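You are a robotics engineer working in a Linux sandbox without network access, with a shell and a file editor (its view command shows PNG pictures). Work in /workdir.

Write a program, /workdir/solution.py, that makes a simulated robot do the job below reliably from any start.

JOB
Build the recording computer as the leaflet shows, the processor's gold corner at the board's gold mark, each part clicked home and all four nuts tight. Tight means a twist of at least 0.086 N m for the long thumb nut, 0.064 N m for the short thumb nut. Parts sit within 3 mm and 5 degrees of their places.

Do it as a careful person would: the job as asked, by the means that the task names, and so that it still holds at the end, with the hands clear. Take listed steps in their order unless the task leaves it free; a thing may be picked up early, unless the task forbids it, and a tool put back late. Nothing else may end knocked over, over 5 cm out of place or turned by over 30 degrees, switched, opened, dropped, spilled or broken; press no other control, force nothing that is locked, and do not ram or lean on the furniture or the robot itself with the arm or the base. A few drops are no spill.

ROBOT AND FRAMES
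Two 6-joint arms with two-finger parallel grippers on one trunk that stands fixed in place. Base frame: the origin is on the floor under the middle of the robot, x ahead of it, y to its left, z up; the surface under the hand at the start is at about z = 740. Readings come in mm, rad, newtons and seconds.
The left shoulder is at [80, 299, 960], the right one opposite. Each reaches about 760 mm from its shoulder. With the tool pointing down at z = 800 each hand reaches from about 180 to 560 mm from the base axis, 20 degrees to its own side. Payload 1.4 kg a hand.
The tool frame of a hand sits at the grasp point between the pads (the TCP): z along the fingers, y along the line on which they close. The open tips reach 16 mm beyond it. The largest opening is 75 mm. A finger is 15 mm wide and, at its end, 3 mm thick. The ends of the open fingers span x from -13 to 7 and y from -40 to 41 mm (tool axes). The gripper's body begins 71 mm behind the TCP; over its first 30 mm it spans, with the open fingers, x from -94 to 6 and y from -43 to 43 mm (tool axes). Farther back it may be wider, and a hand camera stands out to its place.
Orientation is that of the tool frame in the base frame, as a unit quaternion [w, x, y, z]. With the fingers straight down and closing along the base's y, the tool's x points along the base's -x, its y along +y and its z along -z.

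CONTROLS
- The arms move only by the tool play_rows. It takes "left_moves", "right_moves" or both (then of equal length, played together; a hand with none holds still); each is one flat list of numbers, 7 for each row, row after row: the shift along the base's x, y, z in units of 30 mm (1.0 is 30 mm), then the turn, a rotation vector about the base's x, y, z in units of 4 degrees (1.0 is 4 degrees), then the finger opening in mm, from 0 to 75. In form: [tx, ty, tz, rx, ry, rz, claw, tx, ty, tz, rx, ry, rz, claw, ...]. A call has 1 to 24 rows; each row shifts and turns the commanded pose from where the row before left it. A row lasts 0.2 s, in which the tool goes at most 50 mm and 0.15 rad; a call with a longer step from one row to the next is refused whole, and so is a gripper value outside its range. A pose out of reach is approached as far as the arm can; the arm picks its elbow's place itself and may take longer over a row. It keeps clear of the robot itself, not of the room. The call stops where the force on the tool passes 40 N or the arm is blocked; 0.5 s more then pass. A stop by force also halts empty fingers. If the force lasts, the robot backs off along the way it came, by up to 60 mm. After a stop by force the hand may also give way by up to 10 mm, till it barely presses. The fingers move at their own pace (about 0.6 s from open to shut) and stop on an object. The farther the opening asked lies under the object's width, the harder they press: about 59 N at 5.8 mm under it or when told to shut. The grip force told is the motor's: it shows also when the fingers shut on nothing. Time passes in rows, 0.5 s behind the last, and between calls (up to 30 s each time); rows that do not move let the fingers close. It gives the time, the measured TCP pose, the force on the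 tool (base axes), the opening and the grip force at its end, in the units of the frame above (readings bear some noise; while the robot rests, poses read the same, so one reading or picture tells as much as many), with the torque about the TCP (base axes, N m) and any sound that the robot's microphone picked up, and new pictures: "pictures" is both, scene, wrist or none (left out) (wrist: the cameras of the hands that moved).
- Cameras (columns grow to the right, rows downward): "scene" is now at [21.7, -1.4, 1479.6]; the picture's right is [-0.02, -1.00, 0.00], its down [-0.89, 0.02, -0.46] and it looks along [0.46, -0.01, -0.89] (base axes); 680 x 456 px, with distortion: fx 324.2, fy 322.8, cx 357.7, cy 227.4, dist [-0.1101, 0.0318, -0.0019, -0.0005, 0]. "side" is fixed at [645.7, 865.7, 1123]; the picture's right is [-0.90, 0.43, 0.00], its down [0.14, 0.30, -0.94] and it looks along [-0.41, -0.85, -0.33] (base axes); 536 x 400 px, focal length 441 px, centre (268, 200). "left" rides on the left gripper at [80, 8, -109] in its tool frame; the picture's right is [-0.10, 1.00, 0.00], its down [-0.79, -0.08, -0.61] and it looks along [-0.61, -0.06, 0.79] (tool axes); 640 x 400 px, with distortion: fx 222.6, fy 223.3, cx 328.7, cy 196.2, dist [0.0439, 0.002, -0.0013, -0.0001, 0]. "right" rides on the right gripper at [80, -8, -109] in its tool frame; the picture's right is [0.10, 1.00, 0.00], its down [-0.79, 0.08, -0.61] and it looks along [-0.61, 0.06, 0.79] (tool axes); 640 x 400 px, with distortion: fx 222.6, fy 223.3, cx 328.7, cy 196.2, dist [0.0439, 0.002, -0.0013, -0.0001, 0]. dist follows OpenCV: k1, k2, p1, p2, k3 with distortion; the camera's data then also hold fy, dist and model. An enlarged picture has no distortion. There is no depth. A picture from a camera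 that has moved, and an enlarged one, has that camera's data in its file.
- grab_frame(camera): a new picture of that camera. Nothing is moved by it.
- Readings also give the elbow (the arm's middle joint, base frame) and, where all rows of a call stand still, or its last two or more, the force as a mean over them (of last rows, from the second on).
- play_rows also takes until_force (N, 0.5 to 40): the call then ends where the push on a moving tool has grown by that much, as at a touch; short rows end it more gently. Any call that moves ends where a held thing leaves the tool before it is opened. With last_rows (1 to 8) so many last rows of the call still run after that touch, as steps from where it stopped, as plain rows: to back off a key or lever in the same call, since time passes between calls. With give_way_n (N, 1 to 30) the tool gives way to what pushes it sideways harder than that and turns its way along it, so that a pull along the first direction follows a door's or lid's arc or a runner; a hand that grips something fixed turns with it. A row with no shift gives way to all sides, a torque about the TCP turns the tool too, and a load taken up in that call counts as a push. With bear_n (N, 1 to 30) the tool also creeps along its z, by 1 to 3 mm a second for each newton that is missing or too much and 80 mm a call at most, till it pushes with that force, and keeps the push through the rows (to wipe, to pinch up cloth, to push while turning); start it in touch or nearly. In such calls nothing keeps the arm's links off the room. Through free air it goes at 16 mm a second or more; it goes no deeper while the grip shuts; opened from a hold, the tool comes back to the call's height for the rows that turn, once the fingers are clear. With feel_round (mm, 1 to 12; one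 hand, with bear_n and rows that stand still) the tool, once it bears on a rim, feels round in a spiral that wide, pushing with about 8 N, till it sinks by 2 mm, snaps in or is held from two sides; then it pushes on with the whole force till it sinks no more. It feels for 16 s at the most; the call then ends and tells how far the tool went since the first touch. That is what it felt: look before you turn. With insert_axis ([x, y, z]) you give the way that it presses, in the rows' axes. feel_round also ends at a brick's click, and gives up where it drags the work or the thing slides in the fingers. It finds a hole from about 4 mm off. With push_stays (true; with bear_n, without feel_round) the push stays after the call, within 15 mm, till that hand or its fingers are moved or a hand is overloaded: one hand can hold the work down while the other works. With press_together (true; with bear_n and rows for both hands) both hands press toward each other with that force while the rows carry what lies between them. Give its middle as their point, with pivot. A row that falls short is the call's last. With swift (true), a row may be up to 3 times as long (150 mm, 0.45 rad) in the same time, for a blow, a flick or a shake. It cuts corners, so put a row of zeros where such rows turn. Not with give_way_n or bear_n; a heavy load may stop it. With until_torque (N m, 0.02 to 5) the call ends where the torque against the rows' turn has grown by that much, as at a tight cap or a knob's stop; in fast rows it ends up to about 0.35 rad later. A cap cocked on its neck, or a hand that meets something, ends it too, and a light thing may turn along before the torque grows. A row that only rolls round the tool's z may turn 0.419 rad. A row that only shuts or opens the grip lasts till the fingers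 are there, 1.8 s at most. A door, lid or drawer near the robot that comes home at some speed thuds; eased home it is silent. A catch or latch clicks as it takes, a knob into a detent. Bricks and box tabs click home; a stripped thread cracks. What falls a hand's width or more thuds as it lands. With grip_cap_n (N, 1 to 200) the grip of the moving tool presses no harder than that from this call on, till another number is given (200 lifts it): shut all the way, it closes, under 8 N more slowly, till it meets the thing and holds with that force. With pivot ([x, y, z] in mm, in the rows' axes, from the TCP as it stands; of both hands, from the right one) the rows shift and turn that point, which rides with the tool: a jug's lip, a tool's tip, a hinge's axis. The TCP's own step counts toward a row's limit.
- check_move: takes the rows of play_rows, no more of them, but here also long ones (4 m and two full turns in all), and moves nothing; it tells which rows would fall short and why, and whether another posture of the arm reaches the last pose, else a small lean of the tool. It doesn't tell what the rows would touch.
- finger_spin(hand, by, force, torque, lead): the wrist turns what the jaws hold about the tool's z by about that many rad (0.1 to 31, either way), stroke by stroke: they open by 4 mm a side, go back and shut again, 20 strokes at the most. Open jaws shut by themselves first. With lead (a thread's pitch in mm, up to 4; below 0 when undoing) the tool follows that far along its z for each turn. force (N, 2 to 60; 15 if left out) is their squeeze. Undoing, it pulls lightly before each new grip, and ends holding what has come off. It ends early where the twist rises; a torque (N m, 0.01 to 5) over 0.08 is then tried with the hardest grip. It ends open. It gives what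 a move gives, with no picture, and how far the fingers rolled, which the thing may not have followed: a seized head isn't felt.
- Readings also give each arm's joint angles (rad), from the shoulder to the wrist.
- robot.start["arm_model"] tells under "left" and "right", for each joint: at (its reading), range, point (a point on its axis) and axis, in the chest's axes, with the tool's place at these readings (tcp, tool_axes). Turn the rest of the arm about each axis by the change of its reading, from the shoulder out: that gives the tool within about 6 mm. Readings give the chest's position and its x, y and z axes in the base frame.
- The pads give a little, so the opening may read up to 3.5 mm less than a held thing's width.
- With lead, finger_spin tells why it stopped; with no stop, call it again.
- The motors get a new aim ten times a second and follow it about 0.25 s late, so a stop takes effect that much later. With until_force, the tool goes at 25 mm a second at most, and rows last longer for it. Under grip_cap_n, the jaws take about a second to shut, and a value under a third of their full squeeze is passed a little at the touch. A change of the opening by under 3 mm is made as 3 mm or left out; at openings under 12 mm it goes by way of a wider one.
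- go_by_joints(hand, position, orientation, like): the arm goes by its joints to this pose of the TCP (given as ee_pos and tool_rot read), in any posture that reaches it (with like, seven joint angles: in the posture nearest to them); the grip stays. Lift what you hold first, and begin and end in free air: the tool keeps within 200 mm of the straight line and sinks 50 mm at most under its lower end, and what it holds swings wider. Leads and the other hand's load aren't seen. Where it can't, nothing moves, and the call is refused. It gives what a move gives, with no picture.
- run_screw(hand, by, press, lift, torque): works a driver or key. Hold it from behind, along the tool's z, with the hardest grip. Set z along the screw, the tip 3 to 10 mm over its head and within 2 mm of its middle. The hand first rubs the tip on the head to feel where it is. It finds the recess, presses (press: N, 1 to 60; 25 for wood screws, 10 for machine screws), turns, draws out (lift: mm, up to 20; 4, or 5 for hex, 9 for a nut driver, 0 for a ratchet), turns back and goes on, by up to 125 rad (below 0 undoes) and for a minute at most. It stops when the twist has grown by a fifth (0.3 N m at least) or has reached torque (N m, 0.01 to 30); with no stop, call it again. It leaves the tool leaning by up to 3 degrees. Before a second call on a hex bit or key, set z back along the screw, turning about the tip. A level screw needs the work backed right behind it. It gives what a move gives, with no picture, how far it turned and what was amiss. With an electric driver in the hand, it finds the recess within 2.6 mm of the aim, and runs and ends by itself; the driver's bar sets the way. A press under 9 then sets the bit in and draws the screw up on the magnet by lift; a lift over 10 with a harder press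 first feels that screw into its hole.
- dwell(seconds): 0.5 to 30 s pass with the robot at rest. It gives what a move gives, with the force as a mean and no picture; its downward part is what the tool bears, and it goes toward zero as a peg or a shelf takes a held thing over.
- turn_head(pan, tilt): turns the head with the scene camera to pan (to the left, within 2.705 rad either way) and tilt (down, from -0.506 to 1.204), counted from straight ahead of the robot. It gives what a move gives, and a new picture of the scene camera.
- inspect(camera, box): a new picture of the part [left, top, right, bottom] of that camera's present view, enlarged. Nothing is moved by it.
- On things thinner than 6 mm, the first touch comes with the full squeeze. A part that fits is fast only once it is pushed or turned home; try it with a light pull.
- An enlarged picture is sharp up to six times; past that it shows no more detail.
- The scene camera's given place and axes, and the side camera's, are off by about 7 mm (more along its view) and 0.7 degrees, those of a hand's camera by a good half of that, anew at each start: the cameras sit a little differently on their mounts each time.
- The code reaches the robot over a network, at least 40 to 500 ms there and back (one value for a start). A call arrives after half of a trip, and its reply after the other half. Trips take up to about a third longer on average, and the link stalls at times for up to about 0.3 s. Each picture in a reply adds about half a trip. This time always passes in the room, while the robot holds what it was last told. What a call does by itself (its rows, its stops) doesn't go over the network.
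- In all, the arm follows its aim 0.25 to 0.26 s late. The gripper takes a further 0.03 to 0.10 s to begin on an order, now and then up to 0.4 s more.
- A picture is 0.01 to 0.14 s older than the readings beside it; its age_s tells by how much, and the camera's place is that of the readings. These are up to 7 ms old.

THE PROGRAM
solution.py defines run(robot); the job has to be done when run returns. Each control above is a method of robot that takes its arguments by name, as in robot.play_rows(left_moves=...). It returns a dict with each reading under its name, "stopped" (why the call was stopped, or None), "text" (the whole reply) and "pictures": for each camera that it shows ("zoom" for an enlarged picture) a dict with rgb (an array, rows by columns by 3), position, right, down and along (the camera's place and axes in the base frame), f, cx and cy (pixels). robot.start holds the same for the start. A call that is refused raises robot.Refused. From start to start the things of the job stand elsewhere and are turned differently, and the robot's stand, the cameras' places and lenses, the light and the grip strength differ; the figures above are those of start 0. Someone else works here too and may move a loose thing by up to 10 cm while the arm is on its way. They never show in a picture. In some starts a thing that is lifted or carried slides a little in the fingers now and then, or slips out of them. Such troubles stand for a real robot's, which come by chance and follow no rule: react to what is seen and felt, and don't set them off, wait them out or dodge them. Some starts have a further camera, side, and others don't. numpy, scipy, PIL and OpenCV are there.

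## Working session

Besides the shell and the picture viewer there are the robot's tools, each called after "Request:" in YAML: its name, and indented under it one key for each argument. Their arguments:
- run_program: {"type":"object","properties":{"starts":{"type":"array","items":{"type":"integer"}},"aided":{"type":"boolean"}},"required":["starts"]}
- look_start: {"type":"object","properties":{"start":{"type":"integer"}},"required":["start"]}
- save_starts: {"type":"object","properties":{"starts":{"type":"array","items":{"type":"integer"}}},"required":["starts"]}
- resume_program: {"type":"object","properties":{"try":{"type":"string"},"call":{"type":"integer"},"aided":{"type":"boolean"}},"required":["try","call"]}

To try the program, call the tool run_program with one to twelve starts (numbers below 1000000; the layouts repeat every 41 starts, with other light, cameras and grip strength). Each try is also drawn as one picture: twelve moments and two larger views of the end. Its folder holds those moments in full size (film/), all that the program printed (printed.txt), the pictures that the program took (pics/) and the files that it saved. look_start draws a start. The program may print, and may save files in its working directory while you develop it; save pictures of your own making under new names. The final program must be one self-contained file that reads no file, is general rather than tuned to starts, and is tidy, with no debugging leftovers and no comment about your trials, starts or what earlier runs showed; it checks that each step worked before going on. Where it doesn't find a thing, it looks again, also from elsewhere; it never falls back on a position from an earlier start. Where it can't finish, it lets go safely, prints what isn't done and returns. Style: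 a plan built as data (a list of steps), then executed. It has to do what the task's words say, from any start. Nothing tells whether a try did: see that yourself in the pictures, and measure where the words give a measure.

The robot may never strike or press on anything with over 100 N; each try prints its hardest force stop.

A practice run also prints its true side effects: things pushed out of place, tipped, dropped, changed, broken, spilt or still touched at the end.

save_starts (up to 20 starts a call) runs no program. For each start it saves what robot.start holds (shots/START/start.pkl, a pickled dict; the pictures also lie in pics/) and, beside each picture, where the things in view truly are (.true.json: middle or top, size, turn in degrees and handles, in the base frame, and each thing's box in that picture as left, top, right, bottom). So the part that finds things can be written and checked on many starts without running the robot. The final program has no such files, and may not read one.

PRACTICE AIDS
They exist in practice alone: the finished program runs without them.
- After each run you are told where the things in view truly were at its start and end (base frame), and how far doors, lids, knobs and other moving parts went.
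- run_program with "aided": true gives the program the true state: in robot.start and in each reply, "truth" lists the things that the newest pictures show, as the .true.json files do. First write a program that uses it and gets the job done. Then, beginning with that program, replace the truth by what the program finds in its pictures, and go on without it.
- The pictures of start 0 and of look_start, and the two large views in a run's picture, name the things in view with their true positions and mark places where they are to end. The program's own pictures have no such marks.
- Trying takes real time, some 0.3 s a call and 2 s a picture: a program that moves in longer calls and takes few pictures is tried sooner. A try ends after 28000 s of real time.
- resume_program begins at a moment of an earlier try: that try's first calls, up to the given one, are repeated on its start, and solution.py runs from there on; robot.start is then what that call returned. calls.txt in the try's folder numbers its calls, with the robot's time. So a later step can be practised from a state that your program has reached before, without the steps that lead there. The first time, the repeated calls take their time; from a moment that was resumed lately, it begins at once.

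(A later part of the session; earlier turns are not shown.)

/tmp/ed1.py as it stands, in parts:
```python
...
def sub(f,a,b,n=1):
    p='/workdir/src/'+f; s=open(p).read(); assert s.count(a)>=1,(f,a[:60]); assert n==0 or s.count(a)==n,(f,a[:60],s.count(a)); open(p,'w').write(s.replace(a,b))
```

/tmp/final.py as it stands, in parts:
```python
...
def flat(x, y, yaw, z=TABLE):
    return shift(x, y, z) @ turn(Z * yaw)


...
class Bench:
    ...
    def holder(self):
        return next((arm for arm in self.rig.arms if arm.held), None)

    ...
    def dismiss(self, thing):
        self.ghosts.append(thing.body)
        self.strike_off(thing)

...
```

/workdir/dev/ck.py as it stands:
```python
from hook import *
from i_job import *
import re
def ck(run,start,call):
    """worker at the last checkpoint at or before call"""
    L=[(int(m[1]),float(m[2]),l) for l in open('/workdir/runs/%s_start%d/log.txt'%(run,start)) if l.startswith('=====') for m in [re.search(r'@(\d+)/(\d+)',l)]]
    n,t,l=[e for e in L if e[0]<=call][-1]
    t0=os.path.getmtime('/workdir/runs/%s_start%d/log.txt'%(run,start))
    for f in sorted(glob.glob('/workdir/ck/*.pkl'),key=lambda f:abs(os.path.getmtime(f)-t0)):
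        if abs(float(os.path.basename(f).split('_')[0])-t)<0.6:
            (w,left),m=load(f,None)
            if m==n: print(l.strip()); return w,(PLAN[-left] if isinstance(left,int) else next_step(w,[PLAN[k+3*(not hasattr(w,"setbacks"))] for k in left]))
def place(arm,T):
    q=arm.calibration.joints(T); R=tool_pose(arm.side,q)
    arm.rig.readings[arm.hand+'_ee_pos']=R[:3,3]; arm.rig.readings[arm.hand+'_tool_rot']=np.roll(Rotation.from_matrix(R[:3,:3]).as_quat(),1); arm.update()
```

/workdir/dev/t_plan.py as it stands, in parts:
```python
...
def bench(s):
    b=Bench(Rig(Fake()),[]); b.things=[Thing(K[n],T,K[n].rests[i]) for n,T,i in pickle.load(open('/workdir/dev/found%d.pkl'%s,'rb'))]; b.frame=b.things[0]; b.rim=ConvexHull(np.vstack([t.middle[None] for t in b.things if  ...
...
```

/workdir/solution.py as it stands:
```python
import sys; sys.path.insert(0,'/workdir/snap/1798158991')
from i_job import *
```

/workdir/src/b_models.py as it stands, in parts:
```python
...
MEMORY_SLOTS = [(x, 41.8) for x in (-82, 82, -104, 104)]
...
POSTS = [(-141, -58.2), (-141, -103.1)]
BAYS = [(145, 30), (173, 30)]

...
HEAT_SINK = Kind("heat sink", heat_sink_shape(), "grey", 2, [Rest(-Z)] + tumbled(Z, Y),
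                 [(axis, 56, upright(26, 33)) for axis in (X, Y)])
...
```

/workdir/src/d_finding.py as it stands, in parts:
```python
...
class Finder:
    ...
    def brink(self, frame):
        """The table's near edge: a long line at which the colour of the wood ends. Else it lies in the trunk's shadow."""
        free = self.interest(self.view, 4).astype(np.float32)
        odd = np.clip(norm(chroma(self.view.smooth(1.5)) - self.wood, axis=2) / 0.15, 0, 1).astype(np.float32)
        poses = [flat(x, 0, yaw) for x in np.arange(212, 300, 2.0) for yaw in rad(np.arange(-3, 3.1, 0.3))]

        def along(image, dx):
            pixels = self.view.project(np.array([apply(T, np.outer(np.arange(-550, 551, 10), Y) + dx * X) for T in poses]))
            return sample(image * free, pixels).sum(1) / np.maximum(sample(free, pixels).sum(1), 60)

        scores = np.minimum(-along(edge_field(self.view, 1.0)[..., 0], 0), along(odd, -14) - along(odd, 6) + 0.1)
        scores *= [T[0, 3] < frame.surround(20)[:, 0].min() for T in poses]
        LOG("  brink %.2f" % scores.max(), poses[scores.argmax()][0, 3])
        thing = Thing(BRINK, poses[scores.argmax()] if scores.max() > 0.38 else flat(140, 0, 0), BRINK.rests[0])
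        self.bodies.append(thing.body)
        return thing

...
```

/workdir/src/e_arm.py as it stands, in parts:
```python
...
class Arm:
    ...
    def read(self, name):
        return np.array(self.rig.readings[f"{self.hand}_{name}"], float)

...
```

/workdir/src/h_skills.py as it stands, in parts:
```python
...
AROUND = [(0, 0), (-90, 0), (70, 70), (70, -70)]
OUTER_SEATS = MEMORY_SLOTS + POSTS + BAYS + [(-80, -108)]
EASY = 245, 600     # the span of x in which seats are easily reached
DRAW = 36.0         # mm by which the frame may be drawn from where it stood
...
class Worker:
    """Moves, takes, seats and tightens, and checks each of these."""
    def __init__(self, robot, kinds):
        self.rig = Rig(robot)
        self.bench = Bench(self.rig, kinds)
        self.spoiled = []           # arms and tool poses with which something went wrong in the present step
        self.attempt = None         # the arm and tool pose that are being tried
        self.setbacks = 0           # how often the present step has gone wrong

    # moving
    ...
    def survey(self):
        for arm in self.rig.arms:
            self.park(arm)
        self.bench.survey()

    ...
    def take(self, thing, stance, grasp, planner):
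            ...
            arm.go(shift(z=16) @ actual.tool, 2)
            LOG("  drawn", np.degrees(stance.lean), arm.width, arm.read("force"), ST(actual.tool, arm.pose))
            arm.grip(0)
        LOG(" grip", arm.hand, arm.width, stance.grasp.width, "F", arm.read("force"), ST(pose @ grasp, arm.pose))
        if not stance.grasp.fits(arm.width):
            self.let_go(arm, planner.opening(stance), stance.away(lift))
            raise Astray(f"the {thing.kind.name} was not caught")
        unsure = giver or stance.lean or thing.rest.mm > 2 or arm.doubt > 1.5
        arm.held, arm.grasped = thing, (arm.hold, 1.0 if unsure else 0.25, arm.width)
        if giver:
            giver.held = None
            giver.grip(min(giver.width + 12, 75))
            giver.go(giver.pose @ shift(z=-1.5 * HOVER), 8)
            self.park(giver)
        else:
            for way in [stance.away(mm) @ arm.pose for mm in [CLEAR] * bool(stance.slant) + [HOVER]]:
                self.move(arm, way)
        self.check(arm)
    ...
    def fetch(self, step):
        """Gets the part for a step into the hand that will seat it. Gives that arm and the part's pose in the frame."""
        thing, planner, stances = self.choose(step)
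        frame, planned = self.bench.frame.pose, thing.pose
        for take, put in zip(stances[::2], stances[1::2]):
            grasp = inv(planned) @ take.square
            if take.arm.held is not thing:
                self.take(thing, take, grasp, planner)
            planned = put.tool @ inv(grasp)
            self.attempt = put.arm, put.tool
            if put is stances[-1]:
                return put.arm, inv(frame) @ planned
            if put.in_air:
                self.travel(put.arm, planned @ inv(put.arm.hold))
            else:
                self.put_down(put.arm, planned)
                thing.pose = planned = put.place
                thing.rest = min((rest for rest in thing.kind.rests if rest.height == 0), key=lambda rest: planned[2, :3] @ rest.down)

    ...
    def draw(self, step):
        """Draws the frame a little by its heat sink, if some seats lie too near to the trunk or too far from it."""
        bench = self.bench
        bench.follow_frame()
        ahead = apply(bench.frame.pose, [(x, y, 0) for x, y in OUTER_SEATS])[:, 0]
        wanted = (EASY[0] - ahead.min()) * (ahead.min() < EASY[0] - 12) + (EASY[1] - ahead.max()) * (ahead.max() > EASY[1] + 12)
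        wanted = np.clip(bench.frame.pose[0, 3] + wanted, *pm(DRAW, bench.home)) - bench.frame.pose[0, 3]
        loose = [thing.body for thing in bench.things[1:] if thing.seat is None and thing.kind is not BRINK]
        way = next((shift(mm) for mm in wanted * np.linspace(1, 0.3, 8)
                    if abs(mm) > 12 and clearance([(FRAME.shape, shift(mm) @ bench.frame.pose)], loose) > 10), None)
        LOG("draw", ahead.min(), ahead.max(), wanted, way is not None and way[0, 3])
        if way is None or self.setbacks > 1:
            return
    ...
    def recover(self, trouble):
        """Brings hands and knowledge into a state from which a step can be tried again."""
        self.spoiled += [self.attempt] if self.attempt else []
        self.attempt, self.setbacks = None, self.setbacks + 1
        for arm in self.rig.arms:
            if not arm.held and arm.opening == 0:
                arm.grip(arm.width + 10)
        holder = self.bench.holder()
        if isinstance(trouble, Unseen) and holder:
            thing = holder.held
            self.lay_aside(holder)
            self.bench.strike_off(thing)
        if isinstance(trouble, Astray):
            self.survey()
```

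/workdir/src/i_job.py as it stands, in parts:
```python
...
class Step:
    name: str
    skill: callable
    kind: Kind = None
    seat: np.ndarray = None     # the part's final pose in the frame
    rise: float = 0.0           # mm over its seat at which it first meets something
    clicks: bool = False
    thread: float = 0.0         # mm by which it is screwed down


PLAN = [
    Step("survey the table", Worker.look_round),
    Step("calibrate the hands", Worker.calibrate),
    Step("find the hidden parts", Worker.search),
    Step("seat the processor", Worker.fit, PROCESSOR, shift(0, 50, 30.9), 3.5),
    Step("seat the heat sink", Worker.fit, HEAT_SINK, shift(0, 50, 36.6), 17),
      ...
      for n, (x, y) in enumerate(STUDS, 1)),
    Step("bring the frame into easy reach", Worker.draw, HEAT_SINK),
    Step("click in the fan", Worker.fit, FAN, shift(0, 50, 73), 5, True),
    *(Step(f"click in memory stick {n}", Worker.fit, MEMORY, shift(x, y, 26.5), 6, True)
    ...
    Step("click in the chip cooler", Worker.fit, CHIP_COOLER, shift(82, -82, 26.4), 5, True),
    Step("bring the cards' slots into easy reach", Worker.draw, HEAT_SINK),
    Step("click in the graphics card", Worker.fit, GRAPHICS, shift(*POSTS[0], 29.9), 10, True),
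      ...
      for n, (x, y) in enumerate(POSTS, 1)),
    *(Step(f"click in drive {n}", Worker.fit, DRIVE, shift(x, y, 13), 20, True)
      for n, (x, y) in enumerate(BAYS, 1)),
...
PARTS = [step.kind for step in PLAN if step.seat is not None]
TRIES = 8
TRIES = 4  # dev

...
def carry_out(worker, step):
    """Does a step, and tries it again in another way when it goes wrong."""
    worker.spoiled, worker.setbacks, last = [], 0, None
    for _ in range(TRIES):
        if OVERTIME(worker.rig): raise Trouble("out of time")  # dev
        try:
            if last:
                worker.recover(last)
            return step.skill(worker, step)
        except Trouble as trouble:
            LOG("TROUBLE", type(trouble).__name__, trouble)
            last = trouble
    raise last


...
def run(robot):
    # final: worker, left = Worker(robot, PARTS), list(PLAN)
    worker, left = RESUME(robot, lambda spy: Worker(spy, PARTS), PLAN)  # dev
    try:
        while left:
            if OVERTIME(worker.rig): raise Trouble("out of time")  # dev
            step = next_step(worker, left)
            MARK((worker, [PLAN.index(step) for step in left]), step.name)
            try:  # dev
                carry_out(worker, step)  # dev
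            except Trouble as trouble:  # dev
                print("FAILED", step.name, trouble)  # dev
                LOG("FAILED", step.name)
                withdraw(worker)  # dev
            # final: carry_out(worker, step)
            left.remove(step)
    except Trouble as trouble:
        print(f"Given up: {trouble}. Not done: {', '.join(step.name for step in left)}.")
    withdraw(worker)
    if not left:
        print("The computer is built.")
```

View /workdir/v/s.png

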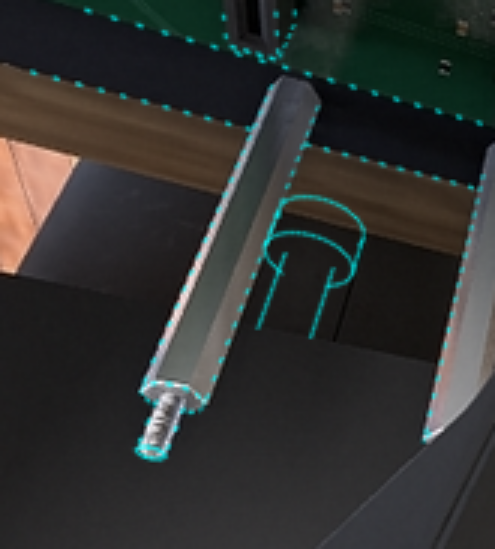

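```bash
cd /workdir && python - <<'E'
exec(open('/tmp/ed1.py').read())
sub('d_finding.py','flat(140, 0, 0)','flat(150, 0, 0)')
E
cd dev; (O=1 python t_survey.py 041:44 041:53 041:64 041:66 041:68 041:69 > /tmp/s1.txt 2>&1 & O=2 python t_survey.py 041:73 041:78 041:58 041:49 041:63 041:65 > /tmp/s2.txt 2>&1; wait); cat /tmp/s1.txt /tmp/s2.txt | cut -c1-330
```

```text
44 25s ['short nut'] leaflet 0.00 yaw-1, drive 0.53 yaw59/-120.0, drive 0.56 yaw59/-120.0, long nut 0.80, long nut 0.82
53 16s ['short nut'] leaflet 0.00 yaw1, drive 0.70 yaw77/-103.0, drive 0.63 yaw77/-103.0, long nut 0.82, long nut 0.72
64 25s ['long nut'] leaflet 0.00 yaw0, drive 0.71 yaw96/-84.0, drive 0.64 yaw95/-84.0, long nut 0.80
66 29s [] leaflet 0.00 yaw1, drive 0.56 yaw74/-106.0, drive 0.56 yaw75/-106.0, long nut 0.80, long nut 0.80
68 47s ['short nut', 'short nut'] leaflet 0.00 yaw-4, drive 0.51 yaw63/-118.0, drive 0.61 yaw62/-118.0, long nut 0.79, long nut 0.82, pin board 0.32
69 30s [] leaflet 0.00 yaw-6, drive 0.68 yaw72/-108.0, drive 0.63 yaw72/-108.0, short nut 0.54 ERR(13,89/0 at [ 188. -364.  750.]), long nut 0.78, long nut 0.87
73 39s ['short nut', 'short nut'] leaflet 0.00 yaw-3, drive 0.52 yaw65/-115.0, drive 0.52 yaw65/-115.0, long nut 0.82, long nut 0.72, card rack 0.27, pin board 0.25
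78 32s [] leaflet 0.00 yaw-4, sound card 0.51, drive 0.66 yaw82/-98.0, drive 0.57 yaw82/-98.0, long nut 0.84, long nut 0.78
58 28s [] leaflet 0.00 yaw-5, sound card 0.66 ERR(5,114/107 at [311. 391. 760.]), drive 0.51 yaw74/-106.0, drive 0.52 yaw74/-106.0, long nut 0.78, long nut 0.78
49 15s [] leaflet 0.00 yaw-2, drive 0.64 yaw80/-100.0, drive 0.68 yaw80/-100.0, long nut 0.81, long nut 0.81
63 14s [] leaflet 0.00 yaw-3, drive 0.73 yaw99/-80.0, drive 0.74 yaw100/-80.0, long nut 0.80, long nut 0.82, card rack 0.41
65 28s [] leaflet 0.00 yaw3, drive 0.73 yaw89/-91.0, drive 0.70 yaw89/-91.0, long nut 0.86, long nut 0.71 ERR(4,77/86 at [ 250. -226.  750.]), pin board 0.29
```

```bash
cd /workdir/dev && sed -i 's/PLAN\[k+3\*(not hasattr(w,"setbacks"))\]/PLAN[(lambda j:j+(j>=14 and int(run)<42))(k+3*(not hasattr(w,"setbacks")))]/' ck.py && python -c "
from ck import *
for k,p in enumerate(PLAN): print(k,p.name,end='; ')"; echo; (AT=173,-159,0,0 python t_r.py 041 64 331; python t_r.py 041 73 1003 36;  python t_r.py 041 73 1003 25 ) 2>&1 | cut -c1-250 & (DX=36 LEAST=-2 python t_plan.py "[3,12,23,25,32,13,14,26,0,1]" dri 2>&1 | cut -c1-220); wait
```

```text
0 survey the table; 1 calibrate the hands; 2 find the hidden parts; 3 seat the processor; 4 seat the heat sink; 5 screw on long nut 1; 6 screw on long nut 2; 7 bring the frame into easy reach; 8 click in the fan; 9 click in memory stick 1; 10 click in memory stick 2; 11 click in memory stick 3; 12 click in memory stick 4; 13 click in the chip cooler; 14 bring the cards' slots into easy reach; 15 click in the graphics card; 16 click in the sound card; 17 screw on short nut 1; 18 screw on short nut 2; 19 click in drive 1; 20 click in drive 2; 
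===== screw on long nut 1 @331/654 cpu150
[ 173. -159.  763.] least 1 R45 R45 R0 R0 3.4 [np.float64(1.0), np.float64(0.4), np.float64(0.0), np.float64(0.0)] 2 32 6s
===== click in the sound card @1003/2173 cpu791
[297.76 555.33 756.88] least 1 L25 La47 Ra45 R30 6.5 [np.float64(0.3), np.float64(0.5), np.float64(0.2), np.float64(0.9)] 42 81 5s
===== click in the sound card @1003/2173 cpu791
[297.76 555.33 756.88] least 1 L25 La47 Ra45 R30 7.3 [np.float64(0.3), np.float64(0.5), np.float64(0.2), np.float64(1.7)] 42 48 4s
3 [379. 143.] -4 14s sho ? | dri R60 R60 (3.0) 8s | dri R75 R75 (4.6) 6s
12 [364.  90.] -99 19s sho ? | dri R15 R15 (0.2) 10s | dri R15 R15 (0.2) 10s
23 [366.  48.] 2 18s lon ? | dri R45 R45 (1.7) 10s | dri R60 R60 (3.0) 8s
25 [416. 188.] -86 19s dri R30 R30 (0.7) 10s | dri R15 R15 (0.2) 9s
32 [358. 110.] -89 23s sho ? | sho ? | dri R0 R0 (0.0) 11s | dri R0 R0 (0.0) 12s
13 [484.  -1.] -81 13s dri R30 R30 (0.7) 7s | dri R30 R30 (0.7) 6s
14 [545. 174.] -79 5s dri R45 R45 (1.7) | dri R45 R45 (1.7)
26 [461. -12.] 3 88s dri R30 Ra50 La40 L45 (7.6) 7s | dri NONE (inf 28/8) 81s
0 [419.  60.] -89 18s dri R15 R15 (0.2) 9s | dri R0 R0 (0.1) 9s
1 [502.  40.] -97 18s dri R15 R15 (0.2) 10s | dri R15 R15 (0.2) 8s
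```

```bash
cd /workdir/dev && cat t_plan.py | sed -n 1,60p; ls -d ../runs/*_start26; grep -E "drive|route" $(ls -d ../runs/*_start26 | tail -1)/log.txt | grep -E "=====|route|TROUBLE" | tail -8 | cut -c1-150; grep -E "draw" $(ls -d ../runs/*_start26 | tail -1)/log.txt | cut -c1-100 | sed -n '1p;$p'
```

```text
from hook import *
from g_planning import *
import b_models as M
class Fake:
    def __init__(s): s.start=pickle.load(open('/workdir/shots/0/start.pkl','rb'))
K={v.name:v for k,v in vars(M).items() if isinstance(v,Kind)}
STEPS=[(PROCESSOR,shift(0,50,31.4),3),(HEAT_SINK,shift(0,50,36.6),17)]+[(LONG_NUT,shift(x,y,43.3),14) for x,y in STUDS]+[(FAN,shift(0,50,73),5)]+[(MEMORY,shift(x,y,26.5),6) for x,y in MEMORY_SLOTS]+[(CHIP_COOLER,shift(82,-82,26.4),5),(GRAPHICS,shift(*POSTS[0],29),11),(SOUND,shift(*POSTS[1],29),11)]+[(SHORT_NUT,shift(x,y,92),10) for x,y in POSTS]+[(DRIVE,shift(x,y,13)@turn(Z*PI),20) for x,y in BAYS]
def tilt(s): return int(round(np.degrees(np.arccos(np.clip(-s.tool[2,2],-1,1)))))
def desc(r): return ' '.join('%s%s%d'%(s.arm.hand[0].upper(),'a' if s.in_air else '',tilt(s))+('~%.0f'%np.degrees(s.lean) if s.lean else '') for s in r) if r else 'NONE'
def bench(s):
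    b=Bench(Rig(Fake()),[]); b.things=[Thing(K[n],T,K[n].rests[i]) for n,T,i in pickle.load(open('/workdir/dev/found%d.pkl'%s,'rb'))]; b.frame=b.things[0]; b.rim=ConvexHull(np.vstack([t.middle[None] for t in b.things if t.kind is not BRINK]+[apply(b.frame.pose,FRAME.shape.corners[0]*.9)])[:,:2]).equations; return b
if __name__=='__main__':
  for s in eval(sys.argv[1]):
    b=bench(s); b.frame.pose=shift(float(os.environ.get('DX',0)))@b.frame.pose; done=[]; out=[]; t00=time.time()
    for kind,seat,rise in STEPS:
        c=[t for t in b.things if t.kind is kind and t not in done]
        if not c: out.append(kind.name[:3]+' ?'); continue
        t=c[0]; 
        if len(sys.argv)>2 and kind.name[:3] not in sys.argv[2]: t.pose=b.frame.pose@seat; done.append(t); continue
        t0=time.time(); p=Planner(b,t,b.frame.pose@seat,rise,least=float(os.environ.get("LEAST",1))); cost,r=p.route()
        out.append('%s %s (%.1f%s)'%(kind.name[:3],desc(r),cost,'' if r else ' %d/%d'%(len(p.ends('start',p.holds)),len(p.ends('seat',p.holds))))+(' %.0fs'%(time.time()-t0) if time.time()-t0>5 else '')); t.pose=b.frame.pose@seat; done.append(t)
        if kind.folds==0: k=Planner(b,t,t.pose,0).stroke(); out[-1]+=' tw '+('%s/%.0f'%(desc([k[0]]),np.degrees(k[1])) if k else 'NONE')
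    print(s,b.frame.pose[:2,3].round(),round(np.degrees(yaw_of(b.frame.pose))),'%.0fs'%(time.time()-t00),' | '.join(out),flush=True)
../runs/039_start26
route inf @1165/2042 cpu602
TROUBLE Trouble the drive cannot be brought to its place as it lies @1171/2088 cpu603
route inf @1171/2088 cpu805
TROUBLE Trouble the drive cannot be brought to its place as it lies @1175/2120 cpu806
route inf @1175/2120 cpu979
TROUBLE Trouble the drive cannot be brought to its place as it lies @1179/2151 cpu980
route inf @1179/2151 cpu1165
TROUBLE Trouble the drive cannot be brought to its place as it lies @1183/2183 cpu1166
draw 288.1237869254019 596.2826704140389 0.0 False @389/714 cpu94
draw 288.1237869254019 596.2826704140389 0.0 False @389/714 cpu94
```

```bash
cd /workdir/dev && sed -i 's/shift(x,y,13)@turn(Z\*PI)/shift(x,y,13)/' t_plan.py && (DX=0 python t_plan.py "[26,13,14,2,4,5,6,7,8,9,10,11,15,16,17,18,19]" dri 2>&1 | cut -c1-150) > /tmp/p1.txt & cd /workdir/dev; (DX=0 python t_plan.py "[20,21,22,24,27,28,29,30,31,33,34,35,36,37,38,39,40]" dri 2>&1 | cut -c1-150) > /tmp/p2.txt; wait; cat /tmp/p1.txt /tmp/p2.txt
```

```text
26 [425. -12.] 3 12s dri R60 R60 (3.5) | dri R30 Ra50 La40 L45 (7.2) 8s
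13 [448.  -1.] -81 15s dri R30 R30 (0.7) 8s | dri R30 R30 (0.7) 7s
14 [509. 174.] -79 6s dri R45 R45 (1.7) | dri R45 R45 (1.7)
2 [313. 146.] -94 21s dri R0 R0 (0.0) 12s | dri R0 R0 (0.0) 10s
4 [401.  57.] 180 18s dri R0 R0 (0.0) 10s | dri R0 R0 (0.9) 8s
5 [400. 152.] 13 15s dri R60 Ra31 La58 L15 (6.6) 9s | dri R60 Ra31 La58 L15 (6.6) 7s
6 [403. 153.] 174 22s dri R15 R15 (0.2) 13s | dri R15 R15 (1.1) 9s
7 [450.  94.] -4 74s dri R75 R75 (5.0) | dri NONE (inf 101/2) 70s
8 [434. -28.] -87 13s dri R30 R30 (0.7) 7s | dri R30 R30 (0.7) 6s
9 [409.   7.] -1 12s dri R60 R60 (3.0) 7s | dri R60 R60 (3.4)
10 [407.  47.] -88 20s dri R0 R0 (0.1) 10s | dri R1 R0 (0.0) 10s
11 [339. -15.] -86 21s sho ? | dri R0 R0 (0.0) 11s | dri R0 R0 (0.0) 9s
15 [459.  32.] -80 18s dri R15 R15 (0.2) 10s | dri R15 R15 (0.2) 8s
16 [357. 146.] -93 19s dri R0 R0 (0.0) 11s | dri R0 R0 (0.0) 9s
17 [414. 117.] 85 20s dri R60 Ra48 La55 L0 (6.6) 10s | dri R60 Ra48 La55 L0 (6.6) 10s
18 [525.  38.] 167 19s dri R15 R15 (0.2) 10s | dri R15 R15 (0.2) 9s
19 [368.  33.] -96 19s dri R15 R15 (0.2) 10s | dri R15 R15 (0.2) 9s
20 [408. 139.] -96 18s dri R15 R15 (0.2) 10s | dri R15 R15 (0.2) 8s
21 [364.  29.] -88 22s dri R0 R0 (0.0) 12s | dri R0 R0 (0.0) 10s
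22 [470.  76.] -76 12s dri R30 R30 (0.7) 7s | dri R30 R30 (0.7) 6s
24 [373.  95.] 166 19s dri R0 R0 (1.2) 12s | dri R0 R0 (4.5) 7s
27 [362.  10.] -3 14s sho ? | sho ? | dri R45 R45 (1.7) 8s | dri R45 R45 (1.7) 6s
28 [308.  50.] -96 21s dri R0 R0 (0.0) 12s | dri R0 R0 (0.0) 10s
29 [344. 145.] -94 22s sho ? | dri R0 R0 (0.0) 12s | dri R0 R0 (0.0) 10s
Traceback (most recent call last):
  File "/workdir/dev/t_plan.py", line 14, in <module>
    b=bench(s); b.frame.pose=shift(float(os.environ.get('DX',0)))@b.frame.pose; done=[]; out=[]; t00=time.time()
  File "/workdir/dev/t_plan.py", line 11, in bench
    b=Bench(Rig(Fake()),[]); b.things=[Thing(K[n],T,K[n].rests[i]) for n,T,i in pickle.load(open('/workdir/dev/found%d.pkl'%s,'rb'))]; b.frame=b.thing
                                                                                            ~~~~^^^^^^^^^^^^^^^^^^^^^^^^^^^^^^^^^^^
FileNotFoundError: [Errno 2] No such file or directory: '/workdir/dev/found30.pkl'
```

```bash
cd /workdir && cat > /tmp/e45.py <<'E'
exec(open('/tmp/ed1.py').read())
sub('h_skills.py','OUTER_SEATS = MEMORY_SLOTS + POSTS + BAYS + [(-80, -108)]\n','')
sub('h_skills.py','for x, y in OUTER_SEATS])','for x, y in step.places])')
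sub('h_skills.py','if some seats lie too near','if the step\'s places lie too near')
sub('i_job.py','''    thread: float = 0.0         # mm by which it is screwed down
''','''    thread: float = 0.0         # mm by which it is screwed down
    places: list = ()           # on the frame, that have to be within easy reach
''')
sub('i_job.py','easy reach", Worker.draw, HEAT_SINK),\n    Step("click in the fan"','easy reach", Worker.draw, HEAT_SINK, places=MEMORY_SLOTS + CARD_PLACES + BAYS),\n    Step("click in the fan"')
sub('i_job.py','''slots into easy reach", Worker.draw, HEAT_SINK),''','''slots into easy reach", Worker.draw, HEAT_SINK, places=CARD_PLACES + BAYS),''')
sub('i_job.py','''    *(Step(f"click in drive''','''    Step("bring the bays into easy reach", Worker.draw, HEAT_SINK, places=BAYS),
    *(Step(f"click in drive''')
sub('b_models.py','BAYS = [','CARD_PLACES = POSTS + [(-80, -108)]\nBAYS = [')
E
python /tmp/e45.py; cd dev; sed -i 's/lambda j:j+(j>=14 and int(run)<42)/lambda j:j+((j>=14)+(j>=18))*(int(run)<42)/' ck.py; (DX=-23 python t_plan.py "[7]" dri;  DX=-12 python t_plan.py "[7]" dri; DX=10 python t_plan.py "[26]" dri ) | cut -c1-150; for d in ../runs/0[34]*_start{7,48,26,67}; do echo $d; grep -E "^draw|drive [12]|^route" $d/log.txt | grep -A1 -E "^draw|drive" | grep -v "^--" | grep -v "=====" | tail -4| cut -c1-100; done 2>/dev/null
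```

```text
7 [427.  94.] -4 7s dri R60 R60 (4.9) | dri R75 R75 (4.7)
7 [438.  94.] -4 7s dri R75 R75 (5.0) | dri R75 R75 (6.3)
26 [435. -12.] 3 15s dri R75 Ra84 La37 L30 (7.0) 7s | dri R60 Ra76 La40 L45 (8.0) 8s
../runs/032_start7
../runs/0[34]*_start48
../runs/039_start26
route 0.4 ['r15', 'r15'] @390/715 cpu98
route 8.8 ['r30', 'ra50', 'la51', 'l60'] @1092/1905 cpu378
route inf @1165/2042 cpu602
FAILED click in drive 1 @1183/2183 cpu1166
../runs/0[34]*_start67
```

```bash
cd /workdir && for d in runs/03[4-9]_start* runs/04*_start*; do [ -f $d/log.txt ] && awk -v d=$d '/^=====/{if(s!="")print d,s; s=""; on=($0~/drive/)} on&&/^route/{s=s" "$0} on&&/TROUBLE|FAILED/{s=s" T"} on&&/ lower/{s=s" l"} on&&/press/{s=s"p"} END{if(s!="")print d,s}' $d/log.txt; done | sed 's/@[0-9/]* cpu[0-9]*//g; s/runs.//' | grep -E "[rl](4[5-9]|[5-8][0-9])'\]" | cut -c1-170; ls -d runs/03[4-9]_start* runs/04*_start* | sed 's/.*start//' | awk '{print $1%41}' | sort -n | uniq -c | awk '{printf "%s:%s ",$2,$1}'
```

```text
035_start14  route 1.7 ['r45', 'r45']  l lppp l lpppp
035_start14  route 6.7 ['r75', 'ra74', 'la54', 'l45']  l lppppp
035_start8  route 7.5 ['r60', 'ra71', 'la54', 'l60']  l lppppp
035_start9  route 3.0 ['r60', 'r60']  lppp l lppppp
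035_start9  route 1.7 ['r45', 'r45']  l lppppp
039_start22  route 7.5 ['r60', 'ra50', 'la74', 'l60']  l lpppppp
039_start23  route 2.0 ['r45', 'r45']  l lppppp
039_start25  route 7.9 ['l60', 'la63', 'ra55', 'r45']  l lppppp
039_start26  route 8.8 ['r30', 'ra50', 'la51', 'l60']  l lppppp
039_start27  route 2.2 ['r45', 'r45']  l lppp l lppppp
039_start27  route 1.7 ['r45', 'r45']  l lppppp
039_start3  route 3.0 ['r60', 'r60']  l lppppp
039_start3  route 3.0 ['r60', 'r60']  l lpppp
040_start23  route 2.0 ['r45', 'r45']  l lpppp
040_start38  route 7.4 ['r60', 'ra61', 'la54', 'l45']  l lppppp
041_start44  route 3.0 ['r60', 'r60']  lppp l lppppp
041_start44  route 3.0 ['r60', 'r60']  l lppppp
041_start49  route 7.6 ['r60', 'ra50', 'la74', 'l60']  l lppppp
041_start58  route 7.6 ['r60', 'ra76', 'la40', 'l45']  l lppppp
041_start63  route 7.5 ['r60', 'ra50', 'la74', 'l60']  l lpppp
041_start63  route 8.5 ['r60', 'ra71', 'la41', 'l45']  lppp l l lpppp
041_start68  route 1.7 ['r45', 'r45']  l lppppp
041_start68  route 1.7 ['r45', 'r45']  l lpppp
0:1 2:1 3:2 8:2 9:1 10:1 11:1 12:2 13:1 14:2 15:2 16:2 17:2 18:2 19:2 20:1 21:1 22:2 23:3 24:2 25:2 26:1 27:3 28:2 29:1 31:1 32:2 33:1 34:1 35:1 36:1 37:2 38:1 39:1 40:1 
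```

```bash
cd /workdir && for d in runs/039_start* runs/04*_start*; do n=$(grep -c "left the hand" $d/log.txt); f=$(grep -c FAILED $d/log.txt); t=$(grep -c TROUBLE $d/log.txt); [ $t -gt 0 ] && echo "${d#runs/} fail=$f: $(grep TROUBLE $d/log.txt | sed 's/TROUBLE [A-Za-z]* the //; s/ @.*//' | uniq -c | sed 's/^ *//' | tr '\n' ';' | cut -c1-210)"; done; cat build.py
```

```text
039_start2 fail=1: 4 sound card cannot be brought to its place as it lies;2 short nut needs another grasp;
039_start20 fail=1: 3 short nut needs another grasp;1 short nut has left the hand;
039_start21 fail=1: 1 memory stick has left the hand;1 fingers met something beside the memory stick;2 memory stick is not as it was seen;
039_start22 fail=0: 1 chip cooler does not go home;2 sound card was not caught;1 right arm did not get there;
039_start23 fail=2: 1 long nut is not as it was seen;1 fingers met something beside the long nut;1 long nut was not caught;1 long nut is not as it was seen;1 fan is not as it was seen;4 memory stick cannot be brought to its place 
039_start24 fail=1: 1 long nut is not as it was seen;3 long nut cannot be brought to its place as it lies;1 short nut is not as it was seen;1 short nut needs another grasp;
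039_start25 fail=1: 1 long nut is not as it was seen;1 long nut cannot be brought to its place as it lies;2 right arm did not get there;
039_start26 fail=1: 4 drive cannot be brought to its place as it lies;
039_start27 fail=3: 4 graphics card is not to be made out in the other hand;1 TROUBLE Astray wrong part;3 sound card does not go home;3 short nut cannot be brought to its place as it lies;1 short nut is not as it was seen;
039_start28 fail=1: 1 processor is not as it was seen;1 chip cooler is not as it was seen;1 short nut has left the hand;1 TROUBLE Trouble no short nut was in sight;3 right arm did not get there;
039_start29 fail=0: 1 short nut is not as it was seen;1 short nut needs another grasp;
039_start3 fail=0: 1 processor sits askew;1 short nut is not as it was seen;1 short nut needs another grasp;
040_start23 fail=2: 1 long nut is not as it was seen;1 long nut was not caught;1 long nut needs another grasp;1 long nut cannot be brought to its place as it lies;1 graphics card is not as it was seen;3 graphics card cannot be bro
040_start31 fail=0: 1 fan does not go home;
040_start32 fail=3: 3 long nut is not as it was seen;1 long nut cannot be brought to its place as it lies;4 sound card cannot be brought to its place as it lies;1 short nut is not as it was seen;4 short nut cannot be brought to it
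040_start34 fail=0: 1 memory stick does not go home;1 drive needs another grasp;
040_start35 fail=0: 1 long nut has left the hand;
040_start36 fail=0: 1 heat sink is not as it was seen;
040_start37 fail=1: 1 processor is not as it was seen;1 left arm did not get there;4 right arm did not get there;
040_start38 fail=0: 1 heat sink is not as it was seen;
040_start39 fail=0: 1 heat sink is not as it was seen;
040_start40 fail=0: 1 left arm did not get there;
041_start44 fail=0: 1 right arm did not get there;1 processor is not as it was seen;1 fingers met something beside the short nut;
041_start49 fail=0: 1 processor sits askew;1 memory stick does not go home;1 memory stick was not caught;1 chip cooler is not as it was seen;
041_start53 fail=0: 1 sound card is not as it was seen;
041_start63 fail=0: 1 right arm did not get there;1 heat sink is not as it was seen;1 fan sits askew;
041_start64 fail=1: 4 long nut cannot be brought to its place as it lies;
041_start65 fail=0: 1 chip cooler is not as it was seen;1 sound card has left the hand;
041_start66 fail=0: 1 drive is not as it was seen;
041_start68 fail=0: 2 sound card does not go home;
041_start73 fail=2: 1 long nut is not as it was seen;3 left arm did not get there;4 sound card cannot be brought to its place as it lies;2 short nut needs another grasp;1 short nut is not as it was seen;
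041_start78 fail=0: 1 heat sink is not as it was seen;
"""python build.py dev|final"""
import sys,glob,re
if sys.argv[1]=='dev':
    import shutil,time,os
    d='/workdir/snap/%d'%time.time(); shutil.copytree('/workdir/src',d,ignore=shutil.ignore_patterns('__pycache__'))
    open('/workdir/solution.py','w').write("import sys; sys.path.insert(0,'%s')\nfrom i_job import *\n"%d)
else:
    parts=[]
    for f in sorted(glob.glob('/workdir/src/[a-i]_*.py')):
        lines=[]
        for l in open(f).read().split('\n'):
            if re.match(r'from [a-i]_\w+ import \*',l) or l.endswith('# dev') or re.match(r'\s*(LOG|SHOT|MARK)\(',l): continue
            lines.append(l.replace('# final: ',''))
        parts.append('\n'.join(lines).strip('\n'))
    head=open('/workdir/src/header.txt').read()
    open(sys.argv[2] if len(sys.argv)>2 else '/workdir/solution.py','w').write(head+'\n\n\n'.join(parts)+'\n')
```

```bash
cd /workdir && cat > /tmp/e46.py <<'E'
exec(open('/tmp/ed1.py').read())
sub('h_skills.py','''        self.setbacks = 0           # how often the present step has gone wrong
''','''        self.sought = None          # the part that is being fetched, till it has been caught
        self.setbacks = 0           # how often the present step has gone wrong
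''')
sub('h_skills.py','''        frame, planned = self.bench.frame.pose, thing.pose
''','''        frame, planned, self.sought = self.bench.frame.pose, thing.pose, None if self.bench.holder() else thing
''')
sub('h_skills.py','''        arm.held, arm.grasped = thing, (arm.hold, 1.0 if unsure else 0.25, arm.width)
''','''        arm.held, arm.grasped, self.sought = thing, (arm.hold, 1.0 if unsure else 0.25, arm.width), None
''')
sub('h_skills.py','''        if isinstance(trouble, Astray):
            self.survey()''','''        elusive = self.setbacks == 4 and self.sought in self.bench.things
        if elusive:
            self.bench.dismiss(self.sought)
        if elusive or isinstance(trouble, Astray):
            self.survey()''')
sub('i_job.py','TRIES = 8\nTRIES = 4  # dev','TRIES = 10\nTRIES = 6  # dev')
sub('i_job.py','''            LOG("TROUBLE", type(trouble).__name__, trouble)
''','''            LOG("TROUBLE", type(trouble).__name__, trouble)
            # final: print(f"Setback at '{step.name}': {trouble}.")
''')
sub('i_job.py','''                print("FAILED", step.name, trouble)  # dev
''','''                print("FAILED", step.name, trouble)  # dev
                failed = True  # dev
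''')
sub('i_job.py','''    if not left:
        print("The computer''','''    if "failed" in locals(): return  # dev
    if not left:
        print("The computer''')
E
python /tmp/e46.py; cat > dev/undef.py <<'E'
"""undef.py FILE : global names that are used but never defined, and definitions that are never used"""
import ast,sys,builtins,symtable,re
src=open(sys.argv[1]).read(); top=symtable.symtable(src,'f','exec')
defined={s.get_name() for s in top.get_symbols() if s.is_assigned() or s.is_imported() or s.is_namespace()}
def walk(t):
    for s in t.get_symbols():
        if s.is_referenced() and (s.is_global() or t is top) and s.get_name() not in defined and not hasattr(builtins,s.get_name()): print('UNDEFINED',t.get_name(),s.get_name())
        if t.get_type()=='function' and s.is_local() and s.is_assigned() and not s.is_referenced() and s.get_name()!='_' and not any(s.get_name() in [x.get_name() for x in c.get_symbols()] for c in t.get_children()): print('unused local',t.get_name(),s.get_name())
    for c in t.get_children(): walk(c)
walk(top)
names=defined|{n.name for n in ast.walk(ast.parse(src)) if isinstance(n,ast.FunctionDef)}
print('unused',[n for n in names if len(re.findall(r'\b%s\b'%n,src))<2 and not n.startswith('__')])
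print(len(src.splitlines()),'lines; longest',max(map(len,src.splitlines())))
E
python build.py final /tmp/final.py && python dev/undef.py /tmp/final.py && cp -r src src_042 && python build.py dev
```

```text
unused local line weights
unused local outline weight
unused local outline aside
unused local nut_shape around
unused local leanings middle
unused local leanings wire
unused local leanings sector
unused local grasps body
unused local rigid_slopes arms
unused local edge_field level
unused local likeliest turns
unused local likeliest points
unused local genexpr part
unused local find rare
unused local furniture owners
unused local gravity centres
unused local gravity weights
unused local slopes here
unused local command_for q
unused local command_for plug
unused local survey held
unused local spots rests
unused local spots others
unused local tipped arm
unused local tipped grasp
unused local hand_over place
unused local route lasts
unused local route same
unused local stroke roomy
unused local find_way rng
unused local rock sideways
unused []
2873 lines; longest 139
```

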